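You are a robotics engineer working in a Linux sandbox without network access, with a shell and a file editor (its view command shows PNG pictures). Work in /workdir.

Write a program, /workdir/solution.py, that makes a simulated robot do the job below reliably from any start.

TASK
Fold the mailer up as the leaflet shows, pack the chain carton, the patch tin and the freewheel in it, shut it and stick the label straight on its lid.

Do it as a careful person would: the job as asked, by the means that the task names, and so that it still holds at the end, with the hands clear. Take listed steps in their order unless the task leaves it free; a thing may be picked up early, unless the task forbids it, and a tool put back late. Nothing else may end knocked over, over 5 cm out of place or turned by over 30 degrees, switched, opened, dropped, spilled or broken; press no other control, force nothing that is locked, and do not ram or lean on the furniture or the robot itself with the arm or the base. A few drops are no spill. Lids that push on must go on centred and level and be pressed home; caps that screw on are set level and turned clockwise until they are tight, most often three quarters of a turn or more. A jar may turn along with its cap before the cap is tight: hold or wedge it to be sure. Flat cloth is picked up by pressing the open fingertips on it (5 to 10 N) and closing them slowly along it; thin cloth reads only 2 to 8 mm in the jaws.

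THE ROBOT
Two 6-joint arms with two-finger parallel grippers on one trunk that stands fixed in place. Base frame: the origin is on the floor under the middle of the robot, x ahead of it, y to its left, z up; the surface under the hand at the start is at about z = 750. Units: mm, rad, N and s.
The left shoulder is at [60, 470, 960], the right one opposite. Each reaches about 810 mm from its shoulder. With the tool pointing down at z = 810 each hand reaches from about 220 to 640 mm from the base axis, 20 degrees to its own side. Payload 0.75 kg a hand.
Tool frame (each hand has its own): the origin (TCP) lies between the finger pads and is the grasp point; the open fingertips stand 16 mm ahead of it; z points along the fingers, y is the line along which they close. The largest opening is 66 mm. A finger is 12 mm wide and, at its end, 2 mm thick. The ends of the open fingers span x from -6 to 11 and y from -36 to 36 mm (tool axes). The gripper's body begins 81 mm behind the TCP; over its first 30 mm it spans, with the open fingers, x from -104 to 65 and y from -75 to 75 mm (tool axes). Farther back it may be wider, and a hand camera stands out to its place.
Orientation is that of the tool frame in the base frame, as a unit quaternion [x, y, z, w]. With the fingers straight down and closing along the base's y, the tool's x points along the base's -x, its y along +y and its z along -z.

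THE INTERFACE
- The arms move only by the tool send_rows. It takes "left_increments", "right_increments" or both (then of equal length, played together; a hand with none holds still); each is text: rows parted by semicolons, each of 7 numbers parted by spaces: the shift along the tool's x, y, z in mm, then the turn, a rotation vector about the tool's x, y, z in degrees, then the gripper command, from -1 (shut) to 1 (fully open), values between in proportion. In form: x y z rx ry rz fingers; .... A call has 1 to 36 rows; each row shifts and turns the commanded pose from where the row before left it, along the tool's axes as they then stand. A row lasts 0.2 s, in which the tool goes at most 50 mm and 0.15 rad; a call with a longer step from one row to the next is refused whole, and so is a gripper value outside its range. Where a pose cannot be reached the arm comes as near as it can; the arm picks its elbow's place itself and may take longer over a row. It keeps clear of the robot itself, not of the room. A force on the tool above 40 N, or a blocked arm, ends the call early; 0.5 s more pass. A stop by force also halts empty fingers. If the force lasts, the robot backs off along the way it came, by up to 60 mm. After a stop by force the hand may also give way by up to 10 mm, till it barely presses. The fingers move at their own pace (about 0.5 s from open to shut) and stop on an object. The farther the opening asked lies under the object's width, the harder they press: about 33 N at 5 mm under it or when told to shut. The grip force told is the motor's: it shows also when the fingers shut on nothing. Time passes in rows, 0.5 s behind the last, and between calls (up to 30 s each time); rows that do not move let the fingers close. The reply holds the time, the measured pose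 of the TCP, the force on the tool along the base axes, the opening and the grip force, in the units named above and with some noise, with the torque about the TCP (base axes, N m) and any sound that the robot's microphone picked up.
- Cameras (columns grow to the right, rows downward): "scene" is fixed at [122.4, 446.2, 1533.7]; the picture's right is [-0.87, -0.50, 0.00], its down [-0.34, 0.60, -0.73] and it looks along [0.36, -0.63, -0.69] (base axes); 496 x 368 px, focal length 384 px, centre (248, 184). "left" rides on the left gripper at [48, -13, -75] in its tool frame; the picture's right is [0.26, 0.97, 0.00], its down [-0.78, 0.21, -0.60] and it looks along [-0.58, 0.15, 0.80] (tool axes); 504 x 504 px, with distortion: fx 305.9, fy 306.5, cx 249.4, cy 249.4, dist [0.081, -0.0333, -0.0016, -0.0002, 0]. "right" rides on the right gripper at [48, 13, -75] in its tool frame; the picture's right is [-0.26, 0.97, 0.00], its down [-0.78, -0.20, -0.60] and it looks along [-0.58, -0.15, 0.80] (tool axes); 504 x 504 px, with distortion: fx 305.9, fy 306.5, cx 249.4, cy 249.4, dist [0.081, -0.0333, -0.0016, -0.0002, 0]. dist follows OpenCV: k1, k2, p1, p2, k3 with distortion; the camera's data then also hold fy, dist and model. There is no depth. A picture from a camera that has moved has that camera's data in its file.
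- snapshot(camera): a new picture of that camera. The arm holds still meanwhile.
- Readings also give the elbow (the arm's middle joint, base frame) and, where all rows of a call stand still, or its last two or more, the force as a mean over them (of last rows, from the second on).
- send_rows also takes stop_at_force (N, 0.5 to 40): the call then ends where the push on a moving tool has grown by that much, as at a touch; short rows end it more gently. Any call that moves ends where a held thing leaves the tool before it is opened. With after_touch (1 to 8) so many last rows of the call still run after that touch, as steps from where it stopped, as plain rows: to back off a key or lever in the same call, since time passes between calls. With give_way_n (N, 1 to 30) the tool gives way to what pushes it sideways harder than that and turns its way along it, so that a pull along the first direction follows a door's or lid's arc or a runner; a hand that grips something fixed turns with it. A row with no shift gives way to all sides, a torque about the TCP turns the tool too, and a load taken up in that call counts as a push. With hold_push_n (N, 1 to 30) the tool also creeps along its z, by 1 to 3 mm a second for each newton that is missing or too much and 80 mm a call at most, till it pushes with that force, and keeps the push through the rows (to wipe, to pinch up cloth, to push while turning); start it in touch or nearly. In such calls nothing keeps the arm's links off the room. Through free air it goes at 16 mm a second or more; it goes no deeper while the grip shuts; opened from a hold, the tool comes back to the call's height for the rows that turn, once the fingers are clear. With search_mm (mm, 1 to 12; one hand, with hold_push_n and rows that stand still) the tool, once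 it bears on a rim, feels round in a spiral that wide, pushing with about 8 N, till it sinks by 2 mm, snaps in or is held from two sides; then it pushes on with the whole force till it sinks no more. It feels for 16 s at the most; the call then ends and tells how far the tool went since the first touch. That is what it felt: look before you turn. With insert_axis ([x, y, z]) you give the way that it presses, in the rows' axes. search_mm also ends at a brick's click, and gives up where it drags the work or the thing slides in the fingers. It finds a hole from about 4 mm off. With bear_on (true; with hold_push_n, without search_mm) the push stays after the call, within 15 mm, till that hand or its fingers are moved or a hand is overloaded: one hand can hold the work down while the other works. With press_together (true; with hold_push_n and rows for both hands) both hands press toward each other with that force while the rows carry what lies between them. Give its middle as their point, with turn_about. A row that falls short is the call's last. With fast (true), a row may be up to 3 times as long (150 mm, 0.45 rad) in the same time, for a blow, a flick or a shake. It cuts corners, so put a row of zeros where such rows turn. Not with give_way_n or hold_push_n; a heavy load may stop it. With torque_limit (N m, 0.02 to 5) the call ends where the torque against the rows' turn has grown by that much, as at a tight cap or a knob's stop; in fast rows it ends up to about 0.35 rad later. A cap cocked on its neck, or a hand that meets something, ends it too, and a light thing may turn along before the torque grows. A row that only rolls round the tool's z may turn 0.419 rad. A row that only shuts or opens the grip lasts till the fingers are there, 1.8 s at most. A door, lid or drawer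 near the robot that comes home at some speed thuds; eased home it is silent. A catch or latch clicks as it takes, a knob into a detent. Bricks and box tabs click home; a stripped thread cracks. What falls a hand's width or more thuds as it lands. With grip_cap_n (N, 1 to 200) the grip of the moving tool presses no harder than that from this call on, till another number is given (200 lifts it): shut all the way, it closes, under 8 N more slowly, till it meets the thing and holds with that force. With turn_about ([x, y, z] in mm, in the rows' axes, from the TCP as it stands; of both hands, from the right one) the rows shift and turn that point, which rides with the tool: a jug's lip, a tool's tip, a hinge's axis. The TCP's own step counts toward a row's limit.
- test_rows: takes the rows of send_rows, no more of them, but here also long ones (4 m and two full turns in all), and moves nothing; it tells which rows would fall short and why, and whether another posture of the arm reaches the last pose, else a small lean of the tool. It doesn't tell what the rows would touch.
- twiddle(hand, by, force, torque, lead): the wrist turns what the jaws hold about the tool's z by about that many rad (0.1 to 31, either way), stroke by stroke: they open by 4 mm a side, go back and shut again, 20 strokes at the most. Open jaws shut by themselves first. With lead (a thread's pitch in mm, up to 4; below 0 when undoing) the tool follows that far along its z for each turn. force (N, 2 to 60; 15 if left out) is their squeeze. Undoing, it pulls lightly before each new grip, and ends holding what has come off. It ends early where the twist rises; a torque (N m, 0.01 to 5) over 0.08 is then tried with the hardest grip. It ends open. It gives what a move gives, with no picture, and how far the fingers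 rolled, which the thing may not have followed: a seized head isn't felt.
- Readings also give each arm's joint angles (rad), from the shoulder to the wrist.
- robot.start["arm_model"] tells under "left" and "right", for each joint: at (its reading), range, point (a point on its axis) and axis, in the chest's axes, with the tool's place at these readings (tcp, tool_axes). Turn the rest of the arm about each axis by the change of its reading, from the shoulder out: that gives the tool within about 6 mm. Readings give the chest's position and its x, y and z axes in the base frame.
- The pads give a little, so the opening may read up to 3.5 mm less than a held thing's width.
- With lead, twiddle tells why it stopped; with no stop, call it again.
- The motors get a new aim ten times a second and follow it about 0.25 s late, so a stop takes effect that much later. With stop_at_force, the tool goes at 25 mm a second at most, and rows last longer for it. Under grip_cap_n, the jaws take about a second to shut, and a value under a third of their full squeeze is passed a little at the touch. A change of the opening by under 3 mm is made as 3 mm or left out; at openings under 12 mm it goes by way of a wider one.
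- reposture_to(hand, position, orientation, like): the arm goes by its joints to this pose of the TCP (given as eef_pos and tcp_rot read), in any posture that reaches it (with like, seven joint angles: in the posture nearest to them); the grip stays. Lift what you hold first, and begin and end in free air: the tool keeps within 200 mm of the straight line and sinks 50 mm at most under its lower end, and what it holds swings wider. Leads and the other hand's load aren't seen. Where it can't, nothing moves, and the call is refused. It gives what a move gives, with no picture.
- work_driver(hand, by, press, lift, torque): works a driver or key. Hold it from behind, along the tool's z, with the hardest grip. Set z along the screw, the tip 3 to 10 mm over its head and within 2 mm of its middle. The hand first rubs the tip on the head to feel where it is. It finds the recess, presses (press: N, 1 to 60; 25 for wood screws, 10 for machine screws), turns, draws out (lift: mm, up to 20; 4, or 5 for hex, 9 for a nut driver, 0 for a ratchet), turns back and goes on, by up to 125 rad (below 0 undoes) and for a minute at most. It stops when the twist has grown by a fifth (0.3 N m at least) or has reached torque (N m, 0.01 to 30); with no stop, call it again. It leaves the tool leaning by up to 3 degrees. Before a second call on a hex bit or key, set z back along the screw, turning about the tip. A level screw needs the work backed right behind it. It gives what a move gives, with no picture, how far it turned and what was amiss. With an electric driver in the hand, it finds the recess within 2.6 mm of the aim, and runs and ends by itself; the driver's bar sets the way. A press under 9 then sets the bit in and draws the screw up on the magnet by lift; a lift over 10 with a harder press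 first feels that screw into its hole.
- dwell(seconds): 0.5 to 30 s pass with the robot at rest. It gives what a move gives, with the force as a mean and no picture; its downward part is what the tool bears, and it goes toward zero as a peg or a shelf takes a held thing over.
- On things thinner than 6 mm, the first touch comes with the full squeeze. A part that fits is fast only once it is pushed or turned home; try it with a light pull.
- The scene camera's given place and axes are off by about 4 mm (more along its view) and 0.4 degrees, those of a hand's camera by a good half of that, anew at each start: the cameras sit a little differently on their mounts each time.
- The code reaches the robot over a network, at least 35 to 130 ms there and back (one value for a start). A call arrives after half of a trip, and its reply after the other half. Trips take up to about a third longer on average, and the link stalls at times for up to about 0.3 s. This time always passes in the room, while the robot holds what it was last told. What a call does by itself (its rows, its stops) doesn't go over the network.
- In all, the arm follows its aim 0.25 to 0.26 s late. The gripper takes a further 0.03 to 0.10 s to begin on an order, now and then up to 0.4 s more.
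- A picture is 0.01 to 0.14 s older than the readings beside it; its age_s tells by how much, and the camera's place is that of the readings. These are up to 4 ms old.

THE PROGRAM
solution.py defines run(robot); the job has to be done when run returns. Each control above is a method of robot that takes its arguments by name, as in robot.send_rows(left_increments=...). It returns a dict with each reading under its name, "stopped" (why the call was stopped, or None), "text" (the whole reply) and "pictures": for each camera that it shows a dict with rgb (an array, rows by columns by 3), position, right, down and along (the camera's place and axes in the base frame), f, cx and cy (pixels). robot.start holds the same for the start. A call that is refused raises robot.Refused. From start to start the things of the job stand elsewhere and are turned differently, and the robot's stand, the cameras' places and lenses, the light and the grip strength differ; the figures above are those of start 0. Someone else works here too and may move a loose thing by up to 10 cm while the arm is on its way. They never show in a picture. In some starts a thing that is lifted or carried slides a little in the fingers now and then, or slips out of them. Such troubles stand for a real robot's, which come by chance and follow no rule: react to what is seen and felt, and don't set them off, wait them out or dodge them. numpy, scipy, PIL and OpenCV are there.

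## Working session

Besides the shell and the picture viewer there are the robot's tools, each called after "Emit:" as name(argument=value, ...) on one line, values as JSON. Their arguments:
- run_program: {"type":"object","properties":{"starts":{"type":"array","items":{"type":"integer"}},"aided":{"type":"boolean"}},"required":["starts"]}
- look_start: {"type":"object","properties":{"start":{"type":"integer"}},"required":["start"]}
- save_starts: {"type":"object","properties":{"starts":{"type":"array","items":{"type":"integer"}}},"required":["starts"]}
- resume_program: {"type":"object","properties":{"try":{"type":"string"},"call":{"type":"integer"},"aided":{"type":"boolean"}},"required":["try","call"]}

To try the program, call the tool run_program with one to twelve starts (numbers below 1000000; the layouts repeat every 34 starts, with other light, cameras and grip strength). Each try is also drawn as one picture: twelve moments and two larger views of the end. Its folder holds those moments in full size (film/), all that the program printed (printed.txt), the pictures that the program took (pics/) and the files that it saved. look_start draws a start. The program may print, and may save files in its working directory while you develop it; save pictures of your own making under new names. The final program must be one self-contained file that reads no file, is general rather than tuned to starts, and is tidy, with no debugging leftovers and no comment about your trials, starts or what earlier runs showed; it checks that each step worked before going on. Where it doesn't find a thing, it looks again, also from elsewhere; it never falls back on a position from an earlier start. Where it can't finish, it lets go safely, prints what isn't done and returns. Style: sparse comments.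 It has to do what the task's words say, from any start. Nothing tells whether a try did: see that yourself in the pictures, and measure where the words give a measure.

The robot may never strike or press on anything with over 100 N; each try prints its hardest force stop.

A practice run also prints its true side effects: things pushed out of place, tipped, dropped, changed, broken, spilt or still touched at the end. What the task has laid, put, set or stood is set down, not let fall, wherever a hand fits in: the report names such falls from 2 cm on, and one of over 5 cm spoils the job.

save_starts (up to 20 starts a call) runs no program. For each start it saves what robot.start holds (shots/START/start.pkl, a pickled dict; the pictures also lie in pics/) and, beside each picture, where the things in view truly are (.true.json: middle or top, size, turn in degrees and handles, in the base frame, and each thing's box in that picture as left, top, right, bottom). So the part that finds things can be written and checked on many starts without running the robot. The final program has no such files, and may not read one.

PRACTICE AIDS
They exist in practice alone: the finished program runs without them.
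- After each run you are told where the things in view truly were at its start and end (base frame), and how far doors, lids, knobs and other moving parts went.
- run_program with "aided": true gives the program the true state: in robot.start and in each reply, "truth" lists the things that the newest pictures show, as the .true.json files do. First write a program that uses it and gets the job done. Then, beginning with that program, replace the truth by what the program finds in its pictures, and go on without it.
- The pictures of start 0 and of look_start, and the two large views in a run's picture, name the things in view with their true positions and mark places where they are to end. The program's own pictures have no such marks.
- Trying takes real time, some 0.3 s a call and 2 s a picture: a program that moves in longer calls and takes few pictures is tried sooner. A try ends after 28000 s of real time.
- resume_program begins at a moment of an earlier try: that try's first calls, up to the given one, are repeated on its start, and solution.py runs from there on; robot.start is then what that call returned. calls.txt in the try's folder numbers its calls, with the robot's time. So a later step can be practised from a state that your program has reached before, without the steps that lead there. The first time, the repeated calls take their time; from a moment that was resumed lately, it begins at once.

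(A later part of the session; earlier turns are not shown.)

```bash
cd /workdir && ls && ls runs | tail -20 && wc -l solution.py src/*.py && diff -rq src src_142; ls runs/142_start319 runs/142_start319/pics | head -150
```

```text
__pycache__
dev
pics
runs
shots
solution.py
src
src_096
src_114
src_122
src_123
src_125
src_132
src_136
src_142
start0
tmp
136_start317
137_start310
137_start311
137_start312
138_start312
139_start312
140_start312
141_start310
142_start318
142_start319
142_start320
142_start321
142_start322
142_start323
142_start324
142_start325
142_start326
142_start327
142_start328
142_start329
  2153 solution.py
   222 src/a_core.py
   122 src/b_flat.py
   261 src/c_bot.py
    92 src/d_box.py
   195 src/e_eye.py
   484 src/f_fold.py
   157 src/g_lid.py
   280 src/h_pack.py
   182 src/i_label.py
   217 src/j_job.py
  4365 total
runs/142_start319:
calls.txt
film
film.png
pics
printed.txt
solution.py

runs/142_start319/pics:
000_left.json
000_left.png
000_right.json
000_right.png
000_scene.json
000_scene.png
003_right.json
003_right.png
006_right.json
006_right.png
009_right.json
009_right.png
011_right.json
011_right.png
015_left.json
015_left.png
018_left.json
018_left.png
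020_left.json
020_left.png
023_left.json
023_left.png
027_right.json
027_right.png
033_left.json
033_left.png
036_left.json
036_left.png
038_left.json
038_left.png
041_left.json
041_left.png
043_left.json
043_left.png
059_left.json
059_left.png
061_left.json
061_left.png
064_left.json
064_left.png
074_right.json
074_right.png
084_right.json
084_right.png
088_left.json
088_left.png
090_left.json
090_left.png
093_left.json
093_left.png
095_left.json
095_left.png
098_left.json
098_left.png
100_left.json
100_left.png
104_right.json
104_right.png
106_right.json
106_right.png
108_right.json
108_right.png
111_right.json
111_right.png
113_right.json
113_right.png
115_right.json
115_right.png
139_right.json
139_right.png
140_left.json
140_left.png
163_right.json
163_right.png
164_left.json
164_left.png
187_right.json
187_right.png
188_left.json
188_left.png
197_right.json
197_right.png
198_left.json
198_left.png
209_right.json
209_right.png
210_left.json
210_left.png
220_right.json
220_right.png
221_left.json
221_left.png
238_right.json
238_right.png
239_left.json
239_left.png
260_right.json
260_right.png
290_left.json
290_left.png
304_left.json
304_left.png
306_left.json
306_left.png
329_left.json
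329_left.png
341_right.json
341_right.png
342_left.json
342_left.png
345_left.json
345_left.png
347_left.json
347_left.png
349_left.json
349_left.png
351_left.json
351_left.png
353_left.json
353_left.png
359_right.json
359_right.png
372_right.json
372_right.png
373_left.json
373_left.png
375_left.json
375_left.png
377_left.json
377_left.png
382_right.json
382_right.png
396_right.json
396_right.png
397_left.json
397_left.png
399_left.json
399_left.png
401_left.json
401_left.png
406_right.json
```

```bash
cd /workdir && cat src/i_label.py
```

```text
FEEDER, LID = 75, 63.5
HAND_CORNERS = np.array([c for box in (*BULK, ((-35, -40, -310), (30, 40, -215))) for c in product(*np.transpose(box))])
LABEL_VIEWS = (.22, -.39, 2.1, -.27, .7, 2.87), (.79, -.07, 1.43, .26, 1.9, 1.43)
# A pinch on the label's free end: the fingertips' place on the label, and the fingers' angle to its length
Pinch = namedtuple('Pinch', 'along across slant', defaults=(-33, 0, 0))


def label_goal(box):
    return Place(*box((20, 1, 0))[:2], box.xyt[2] + np.pi / 2)


def label_grip(place, pinch, pitch, x, z):
    return place((pinch.along + x, pinch.across, z)), place.R @ rot(EY, pitch) @ rot(EZ, pinch.slant) @ frame(EX, EZ)


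def peeling(place, pinch, pitch):
    way = [label_grip(place, pinch, pitch, x, FEEDER + z) for x, z in ((0, 2), (4, 21), (18, 45), (30, 85))]
    return [(way[0][0] - 40 * way[0][1][:, 2], way[0][1])] + way


def showing(goal, pinch, pitch):
    return [label_grip(goal, pinch, pitch, 0, z) for z in (150, 165)]


def laying(goal, pinch, pitch):
    """The label's far end touches first and the hand comes down round it. The last two poses draw the fingers out."""
    r = 42.5 - pinch.along
    arc = (pitch + 5, 0), (30, 1), (18, 2), (4, 1)
    way = [(r - (r - slack) * cosd(a), (r - slack) * sind(a)) for a, slack in arc]
    return [label_grip(goal, pinch, pitch, x, LID + z) for x, z in [(0, 86.5), *way, (-21, 6), (-24, 36)]]


class Labeller(Packer):
    def __init__(self, robot):
        super().__init__(robot)
        self.wall = self.label_home = self.label_pinch = self.label_way = None
        self.label_laid = False

    def find_label(self):
        """The label's place on the feeder; its x axis points away from the free end."""
        views, found = [], []
        for q in LABEL_VIEWS:
            self.swing(right=[q])
            views.append(self.look('right'))
            found.append(find_pattern(views[-1], 'label', FEEDER, Place(450, -470, 0), 240))
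            score, place = max(found, key=lambda f: f[0])
            if score > 1.6:
                break
        if score < 1.2:
            raise Failed('the label is not to be seen')
        self.label_home = place
        self.wall = table_end(views[:1], np.arange(220, 600, 3), np.arange(-380, -820, -3))
        return place

    def awkwardness(self, way):
        """How badly a way suits the right arm: its wrist should be bent, not upside down, and off the wall."""
        room = min((p + HAND_CORNERS @ R.T)[:, 1].min() for p, R in way) - self.wall
        if min(room, *(gap(p, R, TRUNK_EDGE) for p, R in way)) < 10:
            return np.inf
        arm = self.arms['right']
        q = [arm.posture(*way[0])]
        for pose in way[1:] if q[0] is not None else ():
            x, miss = arm.ik(*pose, q[-1])
            q += [x] * bool(miss < 1 and arm.margin(x) > 0)
        if len(q) < len(way):
            return np.inf
        q = np.array(q)
        strain = np.r_[.45 - q[:, 4].min(), 4 * (q[:, 1].max() - 1.08),
                       np.abs(q[:, [3, 5]]).max(0) - (2.3, 2.8), np.ptp(q, axis=0).max() - .8]
        return 100 * np.maximum(strain, 0).sum() + 2 * max(30 - room, 0)

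    def best_pitch(self, way, place, pinch, liked=35):
        return min((self.awkwardness(way(place, pinch, a)) + abs(a - liked), a) for a in range(25, 62, 3))

    def best_pinch(self, place, box):
        """The awkwardness of the best pinch for bringing the label to the box, that pinch, and the pitch to peel at."""
        options = []
        for pinch in (Pinch(slant=a) for a in range(-50, 51, 10)):
            cost, pitch = self.best_pitch(peeling, place, pinch)
            if cost < np.inf:
                likely = [Pinch(slant=pinch.slant + error) for error in (-5, 5)]
                cost += sum(min(self.best_pitch(laying, label_goal(box), x)[0], 300) for x in likely)
            options.append((cost + abs(pinch.slant - 10) / 3, pinch, pitch))
        self.note('grip %s' % (min(options),))
        return min(options)

    def label_spot(self):
        spots = {turn: Place(386, -24, np.radians(turn - 90)) for turn in (0, 8, 16)}
        return spots[min(spots, key=lambda turn: self.best_pinch(self.label_home, spots[turn])[0] + turn)]

    def peel_label(self):
        self.stand_by(1, height=190)
        place = self.find_label()
        cost, pinch, pitch = self.best_pinch(place, self.box)
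        if cost == np.inf:
            raise Failed('the label is out of reach')
        way = peeling(place, pinch, pitch)
        self.reach(1, (*way[0], 30), 160)
        view = self.look('right')
        found = [find_pattern(view, 'label', FEEDER + z, place, 24) for z in range(-8, 9, 2)]
        score, seen = max(found, key=lambda f: f[0] - np.linalg.norm(f[1].origin - place.origin) / 25)
        self.note('close %.2f %s' % (score, (seen.xyt - place.xyt) * [1, 1, 57.3]))
        if score < .8 or np.linalg.norm(seen.origin - place.origin) > 8:
            raise Failed('the label is no longer where it was')
        self.do(1, way[1:2], 8, rest=1)
        self.do(1, [jaws(0)], rest=4)
        self.note('pinch')
        self.label_pinch, self.label_way = pinch, way
        self.do(1, way[2:], 5, rest=1)

    def return_label(self):
        self.reach(1, (*self.label_way[-1], 0), 160)
        self.do(1, self.label_way[-2:0:-1] + [jaws(14), PAUSE, PAUSE, self.label_way[0]], 5)
        self.label_pinch = None

    def held_label(self):
        """Show the label to the other hand's camera, to see how it really lies in the fingers."""
        goal, pinch = label_goal(self.box), self.label_pinch
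        self.reach(1, (*showing(goal, pinch, self.best_pitch(showing, goal, pinch, 30)[1])[0], 0), 160)
        tip, R = self.arms['right'].pose
        for along in (vec(-.15, -.45, -.88), vec(-.3, -.6, -.74)):
            pose = self.aim_camera('left', tip + goal.R @ vec(30, 0, -20), goal.R @ along, 200, goal.R @ EY)
            self.reach(-1, (*pose, 66), 200)
            view, found = self.look('left'), []
            for sag in range(-4, 17, 2):
                axes = R @ (rot(EY, -sag) @ rot(EZ, pinch.slant) @ frame(EX, EZ)).T
                found.append(find_in_plane(view, 'label', (tip - axes @ vec(pinch.along, pinch.across, 0), axes), 24))
            score, (origin, axes) = max(found, key=lambda f: f[0])
            self.note('held %.2f %s' % (score, np.argmax([f[0] for f in found])))
            if score > .9:
                return Pinch(*((tip - origin) @ axes)[:2], np.degrees(np.arcsin(R[:, 2] @ axes[:, 1])))
        self.label_pinch = None
        raise Failed('the label is not in the fingers')

    def lay_label(self, pinch):
        goal = label_goal(self.box)
        way = laying(goal, pinch, self.best_pitch(laying, goal, pinch)[1])
        self.reach(1, (*way[0], 0), 140)
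        self.go(15, right=[(way[1][0] + 10 * EZ,)])
        self.do(1, way[1:3], 3)
        self.label_pinch, self.label_laid = None, True
        self.do(1, way[3:5], 3, rest=1)
        self.note('laid')
        self.reach(-1, (self.at(1, 20, 22, 80), self.tool(-1, 40, 12, 94), 0), 120)
        self.do(-1, [(self.at(1, 20, 22, LID),), pushing(-9 * EZ)], 8, rest=1)
        self.do(1, [jaws(12), PAUSE, PAUSE, way[5], PAUSE, PAUSE, way[6]], 4)
        self.note('out')
        self.do(-1, [EASE, (self.at(1, 20, 22, 76),)], 10)
        self.stand_by(1)

    def press_label(self):
        height = LID + 12 if self.arms['left'].opening == 0 else 120
        self.reach(-1, (self.at(1, -2, 36, LID + 12), self.tool(-1, 40, 12, 94), 0), height)
        way = []
        for u, v in grid((-2, 20, 42), (36, 12, -12, -36)).reshape(-1, 2):
            over = self.at(1, u, v, LID + 10),
            way += [over, (self.at(1, u, v, LID),), pushing(-6 * EZ), PAUSE, EASE, over]
        self.do(-1, way, 8)

    def stick_label(self):
        if not self.label_laid:
            if not self.label_pinch:
                self.peel_label()
                self.sense(-1)
            self.lay_label(self.held_label())
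        self.press_label()
        self.sense(1, -1)

    def inspect_label(self):
        goal = label_goal(self.box)
        for h, q in product(HANDS, (STAND_BY, SECOND_VIEW)):
            self.swing(**{h: [q]})
            score, seen = find_pattern(self.look(h), 'label', LID, goal, 45)
            turn = (np.degrees(seen.xyt[2] - goal.xyt[2]) + 45) % 90 - 45
            self.note('label %.2f %s %.1f' % (score, seen.origin - goal.origin, turn))
            if score > .85:
                if abs(turn) > 6:
                    raise Failed('the label is askew')
                return
        raise Failed('the label is not on the lid')
```

```bash
cd /workdir && cat src/j_job.py; cat runs/142_start319/printed.txt; tail -80 runs/142_start319/calls.txt | cut -c1-160
```

```text
class Job(Labeller):
    def __init__(self, robot):
        super().__init__(robot)
        self.spot, self.ready = None, False

    def gauge(self, views, guess, reach, turn):
        """Measure the flat blank from several postures, and with it how the arms' readings are off."""
        shots, place = [], None
        for h, postures in views.items():
            for q in postures:
                self.swing(**{h: [q]})
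                found = measure_blank(self.look(h), *((place, 75, 14) if place else (guess, reach, turn)))
                if found:
                    shots.append(found[0])
                    place = place or found[1]
            self.swing(**{h: [PARK]})
        if min(sum(view.arm is arm for view, _, _ in shots) for arm in self.arms.values()) < 2:
            raise Failed('the flat mailer is not to be seen')
        self.box = calibrate(shots, place)
        for arm in self.arms.values():
            arm.settle()

    def find_blank(self, guess):
        for q in FIRST_VIEWS['right'][1::-1] + FIRST_VIEWS['right'][2:]:
            self.swing(right=[q])
            found = measure_blank(self.look('right'), guess, 120, 30)
            if found:
                self.box = locate(found[0])
                return
        raise Failed('the flat mailer is not to be seen')

    def slide_blank(self, spot):
        """Slide the flat blank to a spot with a fingertip of each hand."""
        left = min(vec((-120, 85, 4), (-190, 0, 4), (-120, -85, 4)),
                   key=lambda p: self.from_shoulder(-1, self.box(p)) + 3 * max(290 - self.box(p)[0], 0) - p[1] / 2)
        miss = spot.xyt - self.box.xyt
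        miss[:2] += 4 * unit(miss[:2])
        places = [Place(*(self.box.xyt + miss * f)) for f in np.linspace(0, 1, 6)]
        ways = {HAND[s]: [(at(p), self.leaning(s, at(p))) for at in places] for s, p in ((-1, left), (1, (115, 85, 4)))}
        self.hop(110, **{h: (way[0][0] + 20 * EZ, way[0][1], 0) for h, way in ways.items()})
        self.move(10, **{h: [way[0], pushing(-7 * EZ)] for h, way in ways.items()})
        self.move(10, 3, 1, **{h: way[1:] for h, way in ways.items()})
        self.go(25, **{h: [EASE, (w[-1][0] + 60 * EZ,), (w[-1][0] + 90 * EZ, None, 66)] for h, w in ways.items()})

    def lay_out(self):
        """Clear the table and draw the flat blank to the spot that both hands reach."""
        self.swing(left=[PARK], right=[PARK])
        if not self.box:
            self.gauge(dict(reversed(FIRST_VIEWS.items())), Place(340, -150, -np.pi / 2), 160, 50)
        else:
            self.find_blank(self.box)
        feeder = self.find_label().flat(grid(np.linspace(-30, 100, 8), (-60, 60)).reshape(-1, 2))
        self.swing(right=[PARK])
        views = self.survey()
        back = room_behind(views, self.items.values())
        self.left_edge = table_end(views, np.arange(280, 600, 3), np.arange(200, 440, 3))
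        x = min(back - 298, 348)
        y = (feeder[:, 1] + np.interp(feeder[:, 0] - x, (25, 90, 130), (335, 275, 200))).max()
        self.spot = Place(x, np.clip(y, -25, 10), -np.pi / 2)
        self.note('room %d %d %d spot %s' % (back, self.left_edge, self.wall, self.spot.origin))
        for _ in range(6):
            self.clear_table(self.spot)
            self.swing(left=[PARK], right=[PARK])
            miss = self.spot.xyt - self.box.xyt
            if -5 < miss[0] < 6 and abs(miss[1]) < 9 and abs(miss[2]) < np.radians(2.5):
                return self.gauge({h: CLOSE_VIEWS + (STAND_BY,) for h in HANDS}, self.box, 60, 12)
            self.slide_blank(self.spot)
            self.swing(left=[PARK], right=[PARK])
            self.find_blank(self.spot)
            self.note('drawn')
        raise Failed('the flat mailer does not slide into place')

    def grasp_mailer(self):
        """Get a hold to slide the mailer by, as suits its state. Gives the hands that hold, and their way to let go."""
        if self.folds['lid'] > 72:
            for s in (-1, 1):
                self.hold(s, 70, -5, (35, 5, -118), LID + 2, 8)
        elif self.rolled[-1] and self.folds['lid'] > 12:
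            self.hop(120, **{h: (self.at(s, 150, 6, 40), self.tool(s, 45, 6, 90), 50) for h, s in SIDE.items()})
            self.move(8, rest=1, **{h: [(self.at(s, 96, 0, 40),), pushing(self.towards(s, -7, 0, 0))]
                                    for h, s in SIDE.items()})
            return {h: self.spot.R @ vec(20 * s, 0, 0) for h, s in SIDE.items()}
        elif self.rolled[1]:
            self.hold_side(1, push=0)
            return {'right': 0 * EZ}
        else:
            for s in (-1, 1):
                raised = self.folds[HAND[s] + ' outer'] > 10
                self.hold(s, *(45, 4, (15, -15, 177)) if raised else (125, 0, (25, 0, -80)), push=8)
        return dict.fromkeys(HANDS, 12 * EZ)

    def centre(self):
        """Slide the mailer back to its spot if it has wandered."""
        for _ in range(3):
            miss, leeway = self.box.xyt - self.spot.xyt, .6 if self.folds['lid'] > 72 else 1
            near = (max(-10, 322 - self.spot.xyt[0]) < miss[0] < 13 and abs(miss[1]) < 20 * leeway
                    and abs(miss[2]) < np.radians(6) * leeway)
            if near or self.label_pinch or self.label_laid:
                return
            self.back_off()
            releases, places = self.grasp_mailer(), course(self.box, self.spot)[1:]
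            grips = {h: self.arms[h].aim for h in releases}
            self.move(10, 3, 1, **{h: [(at(self.box.local(p)), at.R @ self.box.R.T @ R) for at in places]
                                   for h, (p, R) in grips.items()})
            self.move(10, **{h: [EASE, (self.arms[h].aim[0] + away,)] for h, away in releases.items()})
            self.box = self.spot
            self.back_off()
            self.sense(1, -1)
            self.note('centred')

    def back_off(self):
        """Let go and draw the hands back along their fingers, the one that holds the mailer down last."""
        self.put_back()
        for h in sorted(HANDS, key=lambda h: h not in self.busy):
            arm, springy = self.arms[h], self.squeezed[SIDE[h]] and not self.rolled[SIDE[h]]
            arm.opening = 0 if h == 'right' and self.label_pinch else 66 if springy else min(arm.width + 18, 66)
            step = -15 if arm.pose[0][2] < TABLE + 230 else 0
            shifts = [0] * 3 + [step] * (4 + springy) + [0]
            rows = '; '.join('0 0 %d 0 0 0 %.3f' % (z, arm.opening / 33 - 1) for z in shifts)
            for _ in range(3):
                self.update(self.robot.send_rows(**{h + '_increments': rows}, grip_cap_n=200))
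                if not self.reply['stopped']:
                    break
            arm.settle()
        self.stand_by(*[-1] if self.label_pinch else [1, -1])

    def work(self, step, *args, loose=(), tries=4):
        """Do a step. After a mishap let go, look at what has become of things, and go on from there."""
        for attempt in range(tries):
            try:
                if attempt:
                    self.back_off()
                    self.look_again(loose, attempt)
                if self.ready:
                    self.centre()
                return step(*args)
            except Failed as trouble:
                self.note('!! %s %s: %s' % (step.__name__, args, trouble))
                if attempt == tries - 1:
                    raise
                print('Trying again: %s.' % trouble)

    def look_again(self, loose, attempt):
        self.items = {}
        if self.ready:
            may_tip = self.folds['back'] and not self.rolled[1]
            tipped = [{'base': -a, 'back': a, 'lid': 0, 'flap': 0} for a in range(12, 57, 11) if may_tip]
            self.sense(*[-1] if self.label_pinch else [1, -1], loose=loose, doubt=True, guesses=tipped)
        if self.folds['base']:
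            self.right_mailer(loose)
        elif self.rolled[-1] and self.folds['lid'] < -12 and len(self.packed) < len(ITEMS):
            self.look_inside()
        elif self.ready and not self.rolled[-1] and attempt > 1:
            self.clear_table(self.spot)

    def right_mailer(self, loose):
        """Let go with its back wall half bent, the mailer may tip onto its lid. Press it down by its flat side."""
        self.folds['base'] = 0
        self.reach(-1, (self.at(-1, 135, 12, 80), self.tool(-1, 25, 0, -80), 0), 150)
        self.do(-1, [(self.at(-1, 135, 12, 5),), pushing(-8 * EZ)], 4)
        self.sense(1, loose=loose, doubt=True)

    def fold(self):
        self.work(self.lay_out, tries=6)
        self.ready = True
        for s in (1, -1):
            self.work(self.fold_back_ear, s, loose=[HAND[s] + ' back ear'])
        front = ['front', 'left front ear', 'right front ear']
        self.work(self.raise_front, loose=front)
        self.work(self.overfold_front, loose=front)
        for s in (-1, 1):
            self.work(self.fold_front_ear, s, loose=front)
        for s, roll in ((1, self.roll_right_side), (-1, self.roll_left_side)):
            self.work(self.lift_side, s, loose=[HAND[s] + ' outer', HAND[s] + ' inner'])
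            self.clicks = 0
            self.work(roll, loose=[HAND[s] + ' outer'] + ['back', 'left back ear'] * (s == 1))

    def fill(self):
        self.spot = Place(350, *self.spot.xyt[1:])
        self.work(self.bend_lid_back)
        self.items = {}
        for name in ITEMS:
            self.work(self.pack, name, tries=7)

    def close(self):
        self.work(self.shut, loose=['left wing', 'right wing'])

    def label(self):
        self.spot = self.label_spot()
        self.work(self.stick_label)
        self.inspect_label()

    def give_up(self):
        with suppress(Exception):
            if self.label_pinch:
                self.return_label()
        self.label_pinch = None
        with suppress(Exception):
            self.put_back()
        with suppress(Exception):
            self.back_off()


def run(robot):
    job = Job(robot)
    stages = {'folded': job.fold, 'packed': job.fill, 'shut': job.close, 'labelled': job.label}
    for name, stage in list(stages.items()):
        try:
            stage()
        except Exception as trouble:
            job.give_up()
            print('Stopped, as %s. Not done: the mailer is not %s.' % (trouble, ', not '.join(stages)))
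            return
        del stages[name]
    print('The mailer is folded, packed, shut and labelled.')
Trying again: the label is not in the fingers.
Trying again: the label is not in the fingers.
Trying again: the label is not in the fingers.
Stopped, as the label is not in the fingers. Not done: the mailer is not labelled.
451 1253.7 s send_rows
452 1260.8 s send_rows
453 1262.4 s send_rows
454 1262.5 s snapshot
455 1262.6 s snapshot
456 1265.3 s send_rows
457 1265.4 s snapshot
458 1265.5 s snapshot
459 1267.5 s send_rows
460 1270.7 s send_rows
461 1277.1 s send_rows
462 1277.2 s snapshot
463 1282.7 s send_rows
464 1282.8 s snapshot
465 1284.9 s send_rows
466 1291.3 s send_rows
467 1295.9 s send_rows
468 1297.6 s send_rows
469 1297.7 s snapshot
470 1305.9 s send_rows
471 1308.7 s send_rows
472 1314.1 s send_rows
473 1314.2 s snapshot
474 1316.5 s send_rows
475 1316.6 s snapshot
476 1319.0 s send_rows
477 1321.4 s send_rows
478 1328.2 s send_rows
479 1329.8 s send_rows
480 1329.9 s snapshot
481 1330.0 s snapshot
482 1332.7 s send_rows
483 1332.8 s snapshot
484 1332.9 s snapshot
485 1334.9 s send_rows
486 1338.0 s send_rows
487 1344.4 s send_rows
488 1344.5 s snapshot
489 1350.1 s send_rows
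490 1350.2 s snapshot
491 1352.4 s send_rows
492 1358.8 s send_rows
493 1363.4 s send_rows
494 1365.0 s send_rows
495 1365.0 s snapshot
496 1373.3 s send_rows
497 1376.1 s send_rows
498 1381.5 s send_rows
499 1381.6 s snapshot
500 1383.9 s send_rows
501 1384.0 s snapshot
502 1386.4 s send_rows
503 1388.8 s send_rows
504 1395.6 s send_rows
505 1397.2 s send_rows
506 1397.3 s snapshot
507 1397.4 s snapshot
508 1400.0 s send_rows
509 1400.1 s snapshot
510 1400.2 s snapshot
511 1402.2 s send_rows
512 1405.3 s send_rows
513 1411.7 s send_rows
514 1411.8 s snapshot
515 1417.6 s send_rows
516 1417.7 s snapshot
517 1419.8 s send_rows
518 1426.2 s send_rows
519 1430.8 s send_rows
520 1432.4 s send_rows
521 1432.5 s snapshot
522 1440.8 s send_rows
523 1443.6 s send_rows
524 1449.0 s send_rows
525 1449.1 s snapshot
526 1451.5 s send_rows
527 1451.6 s snapshot
528 1454.0 s send_rows
529 1456.3 s send_rows
530 1463.2 s send_rows
```

View /workdir/runs/142_start319/film.png

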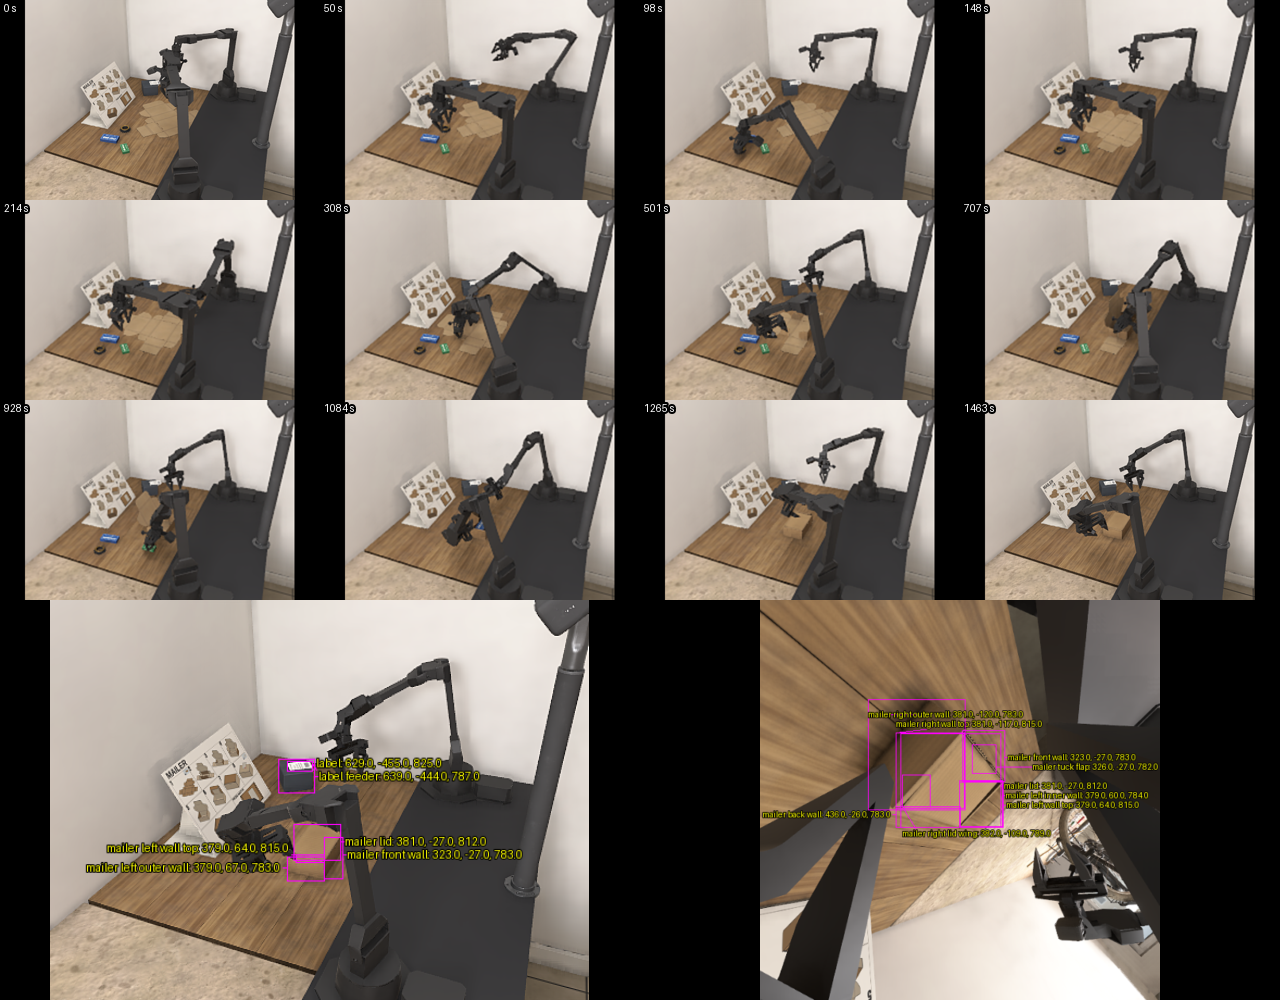

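```bash
cd /workdir && ls runs/142_start319/pics | grep png | tail -42; sed -n 425,452p runs/142_start319/calls.txt; cat dev/snap.py; cat dev/mk.py; cat dev/e48.py
```

```text
419_right.png
420_left.png
426_left.png
435_left.png
444_right.png
451_right.png
469_right.png
470_left.png
485_right.png
486_left.png
489_right.png
491_right.png
497_left.png
501_left.png
503_left.png
508_right.png
509_left.png
511_right.png
513_left.png
517_right.png
519_right.png
524_left.png
528_left.png
530_left.png
535_right.png
536_left.png
539_right.png
540_left.png
544_right.png
546_right.png
551_left.png
555_left.png
557_left.png
562_right.png
563_left.png
565_right.png
566_left.png
571_right.png
573_right.png
578_left.png
582_left.png
584_left.png
425 1188.6 s send_rows
426 1190.2 s send_rows
427 1192.8 s send_rows
428 1196.0 s send_rows
429 1202.1 s send_rows
430 1203.7 s send_rows
431 1203.8 s snapshot
432 1203.9 s snapshot
433 1206.4 s send_rows
434 1212.8 s send_rows
435 1212.9 s snapshot
436 1218.4 s send_rows
437 1218.5 s snapshot
438 1220.6 s send_rows
439 1222.5 s send_rows
440 1223.5 s send_rows
441 1228.1 s send_rows
442 1229.7 s send_rows
443 1229.8 s snapshot
444 1238.0 s send_rows
445 1241.0 s send_rows
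446 1246.4 s send_rows
447 1246.5 s snapshot
448 1248.9 s send_rows
449 1248.9 s snapshot
450 1251.3 s send_rows
451 1253.7 s send_rows
452 1260.8 s send_rows
# snap.py scale run:call ... : snapshots (the first at or after that call) side by side
import sys,glob,pickle,cv2,numpy as np
k=float(sys.argv[1]); ims=[]; C={}
for a in sys.argv[2:]:
    r,c=a.split(':')[:2]; r=glob.glob('/workdir/runs/'+r)[0]
    if r not in C: C[r]=pickle.load(open(r+'/log.pkl','rb'))
    n,_,kw,rep=next(x for x in C[r] if x[0]>=int(c) and x[1]=='snapshot'); im=rep['pictures'][kw['camera']]['rgb'][...,::-1]
    im=np.pad(im,((0,504-im.shape[0]),(0,504-im.shape[1]),(0,0))); im=(255*(im/255.)**.75).astype(np.uint8); ims.append(im); print(n,kw['camera'],end='; ')
c=min(len(ims),3 if len(ims)!=4 else 2)
while len(ims)%c: ims.append(ims[0]*0)
im=np.vstack([np.hstack(ims[i:i+c]) for i in range(0,len(ims),c)])
cv2.imwrite('/workdir/tmp/m.png',cv2.resize(im,None,fx=k,fy=k,interpolation=cv2.INTER_CUBIC if k>1 else cv2.INTER_AREA))
import sys,glob,pickle,base64,py_compile,zlib
# mk.py exp.py [run call]
s=''.join(open(f).read() for f in sorted(glob.glob('/workdir/src/*.py')))+open('/workdir/dev/dbg.py').read()
if len(sys.argv)>2:
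    run=glob.glob('/workdir/runs/'+(sys.argv[2] if '_' in sys.argv[2] else '%03d_*'%int(sys.argv[2])))[0]; n=int(sys.argv[3])
    st,states=pickle.load(open(run+'/states.pkl','rb'))
    R=dict(states[n],n=n,start=st)
    s=s.replace('RESUME=None','import zlib\nRESUME=pickle.loads(zlib.decompress(base64.b64decode(%r)))'%base64.b64encode(zlib.compress(pickle.dumps(R))))
    print(run.split('/')[-1],n)
s+=open(sys.argv[1]).read()
open('/workdir/solution.py','w').write(s); py_compile.compile('/workdir/solution.py',doraise=True)
QUIET=()
@guarded
def run(b,robot,V):
    b.fold()
    b.fill()
    b.close()
    b.label()
```

```bash
cd /workdir && cat src/a_core.py src/c_bot.py
```

```text
"""Folds a flat mailer, packs three things in it, shuts it and labels it. Units are mm, N and s."""
import re
from collections import namedtuple
from contextlib import suppress
from functools import cached_property
from itertools import product

import cv2
import numpy as np
from scipy.ndimage import gaussian_filter1d
from scipy.optimize import least_squares
from scipy.spatial.transform import Rotation as Rot

TABLE = 750.0
HANDS = ('left', 'right')
SIDE = {'left': -1, 'right': 1}
JOINTS = [0, 1, 3, 4, 5, 6]
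EX, EY, EZ = np.eye(3)


class Failed(Exception):
    pass


def vec(*v):
    return np.array(v, float)


def unit(v):
    v = np.asarray(v, float)
    return v / np.linalg.norm(v)


def sind(deg):
    return np.sin(np.radians(deg))


def cosd(deg):
    return np.cos(np.radians(deg))


def expm(w):
    a = np.sqrt(w @ w)
    if a < 1e-12:
        return np.eye(3)
    x, y, z = w / a
    K = np.array([[0, -z, y], [z, 0, -x], [-y, x, 0]])
    return np.eye(3) + np.sin(a) * K + (1 - np.cos(a)) * K @ K


def logm(R):
    return Rot.from_matrix(R).as_rotvec()


def rot(axis, deg):
    return expm(unit(axis) * np.radians(deg))


def frame(z, y):
    z = unit(z)
    y = unit(np.asarray(y, float) - z * np.dot(y, z))
    return np.column_stack([np.cross(y, z), y, z])


def cross(a, b):
    return a[..., [1, 2, 0]] * b[..., [2, 0, 1]] - a[..., [2, 0, 1]] * b[..., [1, 2, 0]]


TIP = vec(4.7, 0, 16)
# The gripper's bulk behind its fingertips, as boxes in the tool's axes
BULK = np.array([((-25, -76, -117), (21, 76, -90)), ((-120, -23, -157), (-70, 23, -110)),
                 ((-80, -38, -215), (30, 38, -117)), ((20, -28, -112), (64, 28, -88))], float)
TRUNK_EDGE = np.array([(x, y, z) for x, z in ((178, 838), (178, 808), (148, 838)) for y in range(-600, 600, 12)], float)


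def gap(p, R, points):
    """The least distance of points from the bulk of a hand at a pose."""
    local = ((points - p) @ R)[:, None]
    return np.linalg.norm(local - np.clip(local, BULK[:, 0], BULK[:, 1]), axis=2).min()


class Arm:
    """Kinematics of one arm. Poses are those of the point between the fingertips."""
    STIFFNESS = vec(150, 320, 330, 50, 115, 30) * 1000

    def __init__(self, name, start):
        self.name = name
        m = start['arm_model'][name]
        self.at = np.array(m['at'])[JOINTS]
        self.limits = np.array(m['range'])[JOINTS]
        self.axes = np.array([unit(m['axis'][j]) for j in JOINTS])
        self.points = np.array(m['point'])[JOINTS] + vec(0, 0, round(start['chest position'][2]))
        self.tcp = np.array(m['tcp']) + vec(0, 0, round(start['chest position'][2]))
        self.tool = Rot.from_matrix(np.array(m['tool_axes']).T).as_matrix()
        self.offset = np.zeros(6)
        self.mount = np.zeros(6)
        self.balance = np.ones(3)
        self.read(start)
        self.opening = 66.0
        self.settle()

    def settle(self):
        """Take the measured pose as the commanded one."""
        self.cmd, self.push = self.raw, np.zeros(3)
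        self.goal = self.q.copy()
        self.lag = np.zeros(6)

    def stall(self):
        """Take it that the command has stopped short where the arm is."""
        self.goal = self.q.copy()
        self.cmd = self.fk(self.q - self.lag)[:2]

    def fk(self, q):
        R, t = np.eye(3), np.zeros(3)
        axes, points = np.empty((6, 3)), np.empty((6, 3))
        for j in range(6):
            axes[j], points[j] = R @ self.axes[j], R @ self.points[j] + t
            Q = expm(axes[j] * (q[j] - self.at[j]))
            R, t = Q @ R, Q @ (t - points[j]) + points[j]
        p = R @ self.tcp + t
        return p, R @ self.tool, cross(axes, p - points).T, axes.T

    def true(self, q):
        p, R, Jp, Jr = self.fk(q + self.offset)
        return p + R @ TIP, R, Jp + cross(Jr.T, R @ TIP).T, Jr

    def ik(self, p, R, q):
        q = q.copy()
        for _ in range(40):
            p0, R0, Jp, Jr = self.true(q)
            e = np.r_[p - p0, 200 * logm(R @ R0.T)]
            if np.abs(e).max() < .02:
                break
            J = np.vstack([Jp, 200 * Jr])
            d = np.linalg.solve(J.T @ J + np.eye(6), J.T @ e)
            q += d * min(1, .3 / np.abs(d).max())
        return q, np.abs(e).max()

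    def posture(self, p, R):
        """Joint angles for a pose, with the elbow up and the wrist unflipped; None if out of reach."""
        for roll in (0, 2, -2):
            q, miss = self.ik(p, R, vec(np.arctan2(*(p - self.points[0])[1::-1]), .4, 1.3, 0, 1.2, roll))
            if q[4] < 0:
                q[3:] = q[3] + np.pi, -q[4], q[5] + np.pi
            q[3:] = (q[3:] + np.pi) % (2 * np.pi) - np.pi
            if miss < 1 and self.margin(q) > 0:
                return q
        return None

    def margin(self, q):
        """How far the joints are from their limits, less a little for safety."""
        return min((q - self.limits[:, 0]).min(), (self.limits[:, 1] - q).min()) - .03

    def read(self, reply):
        n = self.name
        self.raw = np.array(reply[n + '_eef_pos']), Rot.from_quat(reply[n + '_tcp_rot']).as_matrix()
        q = np.array(reply[n + '_joint angles'])[JOINTS]
        p, _, Jp, _ = self.fk(q)
        self.q = q + Jp.T @ np.linalg.solve(Jp @ Jp.T + 3e3 * np.eye(3), self.raw[0] - p)
        self.width = reply[n + '_gripper_width']

    @property
    def pose(self):
        return self.true(self.q)[:2]

    @property
    def aim(self):
        return self.true(self.goal)[:2]

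    def friction(self, q):
        """How far the joints rest off their command after turning up and after turning down."""
        p, R = self.fk(q)[:2]
        reach = np.linalg.norm((p - 200 * R[:, 2] - self.points[1])[:2]) - 450
        return vec(-2.5, -11 + .028 * reach, -8, -2, 0, -3) / 1000, vec(2.5, 27 + .075 * reach, 7.5, 2, 7, 3) / 1000

    def trim(self, gain):
        """Put a miss in free air down to the command, so that the next row makes up for it."""
        p0, R0 = self.fk(self.goal)[:2]
        p1, R1 = self.fk(self.goal + gain * (self.q - self.goal))[:2]
        self.cmd = self.cmd[0] + p1 - p0, R1 @ R0.T @ self.cmd[1]

    def row(self, q, opening, push):
        """One row towards joint angles q, leading each joint by its friction and by what it takes to push."""
        lo, hi = self.friction(q)
        self.lag = np.clip(self.lag - (q - self.goal) * (hi - lo) / .004, lo, hi)
        self.goal, self.opening, self.push = q, opening, push
        p1, R1 = self.fk(q - self.lag + push @ self.true(q)[2] / self.STIFFNESS)[:2]
        p0, R0 = self.cmd
        shift, turn = R0.T @ (p1 - p0), logm(R0.T @ R1)
        shift *= min(1, 49.5 / max(np.linalg.norm(shift), 1e-9))
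        turn *= min(1, .148 / max(np.linalg.norm(turn), 1e-9))
        row = np.round(np.r_[shift, np.degrees(turn), opening / 33 - 1], 3)
        self.cmd = p0 + R0 @ row[:3], R0 @ expm(np.radians(row[3:6]))
        return ' '.join('%.3f' % x for x in row)


def camera_pose(pic):
    R = np.column_stack([pic['right'], pic['down'], pic['along']])
    return np.array(pic['position'], float), Rot.from_matrix(R).as_matrix()


def project(pic, X, pose):
    c = (np.asarray(X, float) - pose[0]) @ pose[1]
    z = np.maximum(c[..., 2], 1e-3)
    x, y = c[..., 0] / z, c[..., 1] / z
    if 'dist' in pic:
        k1, k2, p1, p2, k3 = pic['dist']
        r2 = np.minimum(x * x + y * y, 2.0)
        k = 1 + k1 * r2 + k2 * r2 ** 2 + k3 * r2 ** 3
        x, y = x * k + 2 * p1 * x * y + p2 * (r2 + 2 * x * x), y * k + p1 * (r2 + 2 * y * y) + 2 * p2 * x * y
    return np.clip(np.stack([pic['f'] * x + pic['cx'], pic.get('fy', pic['f']) * y + pic['cy']], -1), -9999, 9999)


def sample(img, px):
    px = px.astype(np.float32)
    shape = px.shape[:-1]
    px = px.reshape(shape[0], -1, 2)
    return cv2.remap(img, px[..., 0], px[..., 1], cv2.INTER_LINEAR).reshape(shape + img.shape[2:])


def nudge(pose, x):
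    return pose[0] + x[:3], expm(x[3:6]) @ pose[1]


FINGER_SECTIONS = (0, (-5, 5), (0, 2)), (-16, (-11, 10), (1, 8)), (-78, (-34, 32), (6, 32))
FINGER = np.array([(x, y, z) for z, xs, ys in FINGER_SECTIONS for x in xs for y in ys], float)
FINGER_COLOUR = vec(42, 39, 35)
OPEN_FINGERS = np.vstack([(FINGER + 33 * EY) * [1, s, 1] for s in (-1, 1)])


def jaws(opening, push=None):
    return None, None, opening, push


def pushing(force):
    return None, None, None, force


# A way is a list of steps (point, orientation, opening, push); what a step leaves out stays as it is.
PAUSE, EASE = (None,), pushing(0 * EZ)


class View:
    """A picture together with the readings at its time."""

    def __init__(self, pic, arm=None):
        self.pic, self.arm = pic, arm
        if arm:
            self.pic = {**pic, 'rgb': pic['rgb'] * arm.balance}
            self.q, self.width = arm.q.copy(), arm.width
            p, R = camera_pose(pic)
            self.eye = arm.raw[1].T @ (p - arm.raw[0]) - TIP, arm.raw[1].T @ R

    @property
    def pose(self):
        if not self.arm:
            return camera_pose(self.pic)
        p, R = self.arm.true(self.q)[:2]
        c, C = nudge(self.arm.eye, self.arm.mount)
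        return p + R @ c, R @ C

    @cached_property
    def fingers(self):
        mask = np.zeros(self.pic['rgb'].shape[:2], np.uint8)
        for s in (-1, 1) if self.arm else ():
            px = project(self.pic, (FINGER + EY * self.width / 2) * [1, s, 1], self.eye)
            cv2.fillConvexPoly(mask, cv2.convexHull(px.astype(np.int32)), 1)
        return mask

    @cached_property
    def free(self):
        """Where the hand's own fingers don't hide the view."""
        return cv2.erode(np.pad(1 - self.fingers[2:-2, 2:-2], 2), np.ones((9, 9), np.uint8))

    def white_balance(self):
        """The gains that give the grey fingers their usual colour."""
        colours = self.pic['rgb'][cv2.erode(self.fingers, np.ones((15, 15), np.uint8)) > 0]
        return FINGER_COLOUR / colours[colours.sum(1) <= np.percentile(colours.sum(1), 60)].mean(0)

    @cached_property
    def logs(self):
        return np.log(cv2.GaussianBlur(self.pic['rgb'].astype(np.float32), (0, 0), .7) + 10)

    def flatten(self, image, points):
        """An image's values at a grid of points in the room; NaN where they aren't in view."""
        px = project(self.pic, points, self.pose)
        return np.where(sample(self.free, px) > 0, sample(image.astype(np.float32), px), np.nan)


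class Bot:
    def __init__(self, robot):
        self.robot, self.reply, self.clicks, self.busy = robot, robot.start, 0, HANDS
        self.arms = {h: Arm(h, robot.start) for h in HANDS}
        for h, arm in self.arms.items():
            view = View(robot.start['pictures'][h], arm)
            arm.eye, arm.balance = view.eye, view.white_balance()

    def update(self, reply):
        self.reply = reply
        self.clicks += ''.join(re.findall(r'heard:.*', reply.get('text', ''))).count('click')
        for arm in self.arms.values():
            arm.read(reply)

    def look(self, camera):
        return View(self.robot.snapshot(camera=camera)['pictures'][camera], self.arms.get(camera))

    def move(self, speed=25, turn=6.5, rest=0, options=None, **ways):
        """Play ways for one hand or both; speed is in mm and turn in degrees a row."""
        count = max(len(w) for w in ways.values())
        plans = {h: self.plan((*self.arms[h].aim, self.arms[h].opening, self.arms[h].push), way, count)
                 for h, way in ways.items()}
        steps = np.max([self.steps(plan, speed, turn) for plan in plans.values()], 0)
        paths = {h: self.follow(self.arms[h], self.arms[h].goal, plan, steps) for h, plan in plans.items()}
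        self.play({h: p + p[-1:] * rest for h, p in paths.items()}, options)

    def go(self, speed=40, turn=7.5, **ways):
        """A move that ends in free air."""
        self.move(speed, turn, 1, **ways)
        for h in ways:
            self.arms[h].trim(.7)

    def swing(self, **goals):
        """Go by the joints to the given angles."""
        paths = {}
        for h, stops in goals.items():
            arm = self.arms[h]
            q0, paths[h] = arm.goal, []
            for q1 in map(np.array, stops):
                paths[h] += [(q, arm.opening, 0 * EZ) for q in self.by_joints(arm, q0, q1)]
                q0 = q1
        count = max(len(p) for p in paths.values()) + 1
        self.play({h: p + p[-1:] * (count - len(p)) for h, p in paths.items()})

    def hop(self, height, avoid=None, **goals):
        """Go to poses by way of a height over the table, or higher to pass over the points to avoid."""
        paths = {}
        for h, (p, R, opening) in goals.items():
            arm = self.arms[h]
            for level in TABLE + np.arange(height, height + 151, 25):
                over = np.r_[p[:2], max(p[2], level)]
                q = arm.posture(over, R)
                if q is None:
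                    raise Failed('the %s hand cannot reach %s' % (h, np.round(over)))
                rise, across = self.rise(arm, level), []
                lowest = min(over[2], max(arm.aim[0][2], level))
                for x in self.by_joints(arm, rise[-1][0], q):
                    at, axes = arm.true(x)[:2]
                    across.append((arm.ik(at + EZ * max(lowest - at[2], 0), axes, x)[0], opening, 0 * EZ))
                if avoid is None or min(gap(*arm.true(x)[:2], avoid) for x, _, _ in across) > 12:
                    break
            paths[h] = rise + across + self.line(arm, across[-1], [(p,)], 25)
        count = max(len(p) for p in paths.values()) + 1
        self.play({h: p + p[-1:] * (count - len(p)) for h, p in paths.items()})
        for h in goals:
            self.arms[h].trim(.7)

    def rise(self, arm, level):
        """Straight up, or somewhat towards the shoulder where the arm is stretched out."""
        p = arm.aim[0]
        for back in (0, 30, 60, 90):
            up = p + EZ * max(level - p[2], 0) + back * unit((arm.points[0] - p) * [1, 1, 0])
            with suppress(Failed):
                return self.line(arm, (arm.goal, arm.opening, arm.push), [EASE, (up,)], 30)
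        raise Failed('the %s hand cannot rise' % arm.name)

    def line(self, arm, first, way, speed):
        plan = self.plan((*arm.true(first[0])[:2], *first[1:]), way, len(way))
        return self.follow(arm, first[0], plan, self.steps(plan, speed, 7.5))

    @staticmethod
    def plan(first, way, count):
        plan = [first]
        for i in range(count):
            given = (*(way[i] if i < len(way) else PAUSE), None, None, None)
            plan.append(tuple(old if new is None else new for old, new in zip(plan[-1], given)))
        return plan

    @staticmethod
    def steps(plan, speed, turn):
        rows = [max(np.linalg.norm(p1 - p0) / speed, np.degrees(np.linalg.norm(logm(R1 @ R0.T))) / turn,
                    np.linalg.norm(f1 - f0) / 3) for (p0, R0, _, f0), (p1, R1, _, f1) in zip(plan, plan[1:])]
        return [max(1, int(np.ceil(n - .05))) for n in rows]

    @staticmethod
    def follow(arm, q, plan, steps):
        path, least = [], min(arm.margin(q) - .002, 0)
        for (p0, R0, w0, f0), (p1, R1, w1, f1), n in zip(plan, plan[1:], steps):
            turn = logm(R1 @ R0.T)
            for f in np.arange(1, n + 1) / n:
                q, miss = arm.ik(p0 + (p1 - p0) * f, expm(turn * f) @ R0, q)
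                q[5] -= np.clip(q[5] - np.clip(q[5], *arm.limits[5] + [.04, -.04]), -.12, .12)
                if miss > 1 or arm.margin(q) < least:
                    raise Failed('the %s hand cannot reach %s' % (arm.name, np.round(p0 + (p1 - p0) * f)))
                path.append((q, w0 + (w1 - w0) * f, f0 + (f1 - f0) * f))
        return path

    @staticmethod
    def by_joints(arm, q0, q1):
        poses = [arm.fk(q0 + (q1 - q0) * f)[:2] for f in np.linspace(0, 1, 7)]
        n = int(6 * max(max(np.linalg.norm(b[0] - a[0]) / 45, np.linalg.norm(logm(b[1] @ a[1].T)) / .14)
                        for a, b in zip(poses, poses[1:]))) + 1
        return [q0 + (q1 - q0) * (i + 1) / n for i in range(n)]

    def play(self, paths, options=None):
        """Send the rows. After a jolt on a holding hand, or a row that falls a little short, the rest still runs."""
        self.busy = list(paths)
        holding = {h: (arm.goal, arm.opening, arm.push) for h, arm in self.arms.items() if h not in paths}
        while any(paths.values()):
            rows = {h + '_increments': '; '.join(self.arms[h].row(*x) for x in p[:36]) for h, p in paths.items()}
            try:
                self.update(self.robot.send_rows(**rows, **(options or {})))
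            except self.robot.Refused as refusal:
                for h in paths:
                    self.arms[h].stall()
                raise Failed(refusal)
            why, done = self.reply['stopped'], 36
            short = re.search(r'out of reach.*?row (\d+).*?short by ([\d.]+)', self.reply.get('text', ''))
            if why:
                jolted = [h for h in holding if re.search(r'%s hand\): the (force|held)' % h, why)]
                for h in [*paths, *jolted] if 'left the tool' in why else HANDS:
                    self.arms[h].settle()
                if not jolted and 'left the tool' not in why:
                    raise Failed(why)
                done = int(re.search(r'row (\d+)', why).group(1)) - len(jolted)
                paths = {**paths, **{h: [holding.pop(h)] * max(map(len, paths.values())) for h in jolted}}
            elif short:
                for h in paths:
                    self.arms[h].stall()
                if float(short.group(2)) > 6:
                    raise Failed('a hand is stopped short of its aim')
                done = int(short.group(1))
            paths = {h: p[done:] for h, p in paths.items()}

    def aim_camera(self, hand, target, along, distance, heading):
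        """The hand's pose from which its camera looks along a direction at a target."""
        c, C = self.arms[hand].eye
        R = frame(along, heading) @ C.T
        return target - unit(along) * distance - R @ c, R


def calibrate(shots, place):
    """Fit the arms' reading errors and the blank's place to camera poses (view, pose, weight) in the blank's frame."""
    arms = list(dict.fromkeys(view.arm for view, _, _ in shots))
    spread = np.r_[.025, .012, .012, .07, .04, .07, [2.0] * 3, [.004] * 3]
    floor = np.diag(vec(.4, .4, .4, .0012, .0012, .0012) ** 2)
    whiten = [np.linalg.cholesky(np.linalg.inv(np.linalg.inv(w) + floor)).T for _, _, w in shots]

    def adopt(x):
        for i, arm in enumerate(arms):
            arm.offset, arm.mount = (x[3 + 12 * i:15 + 12 * i] * spread).reshape(2, 6)
        return Place(*(place.xyt + x[:3] * [1, 1, .005]))

    def residuals(x):
        at, out = adopt(x), [x[3:]]
        for arm in arms:
            q = next(view.q for view, _, _ in shots if view.arm is arm)
            out.append((arm.fk(q + arm.offset)[0] - arm.fk(q)[0]) / 6)
        for (view, (c, C), _), W in zip(shots, whiten):
            p, R = view.pose
            out.append(W @ np.r_[at.local(p) - c, logm(at.R.T @ R @ C.T)])
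        return np.concatenate(out)

    return adopt(least_squares(residuals, np.zeros(3 + 12 * len(arms)), loss='soft_l1', f_scale=2.5).x)


def measure_blank(view, guess, reach, turn):
    """(view, camera pose in the blank's frame, weight) and the blank's rough place, or None if it isn't seen."""
    pose, home, best = view.pose, Place(0, 0, 0), None
    for place in search_blank(view.pic, pose, guess, reach, turn, 3):
        (c, C), weight, count, share = fit_camera(view.pic, (home(place.local(pose[0])), place.R.T @ pose[1]), home)
        if count > 70 and share > .55 and (not best or count > best[0]):
            best = count, (view, (home.local(c), C), weight), place
            if share > .75:
                break
    return best and best[1:]


def locate(shot):
    """The blank's place from one camera pose in its frame."""
    view, (c, C), _ = shot
    p, R = view.pose
    yaw = logm(R @ C.T)[2]
    return Place(*(p - expm(EZ * yaw) @ c)[:2], yaw)
```

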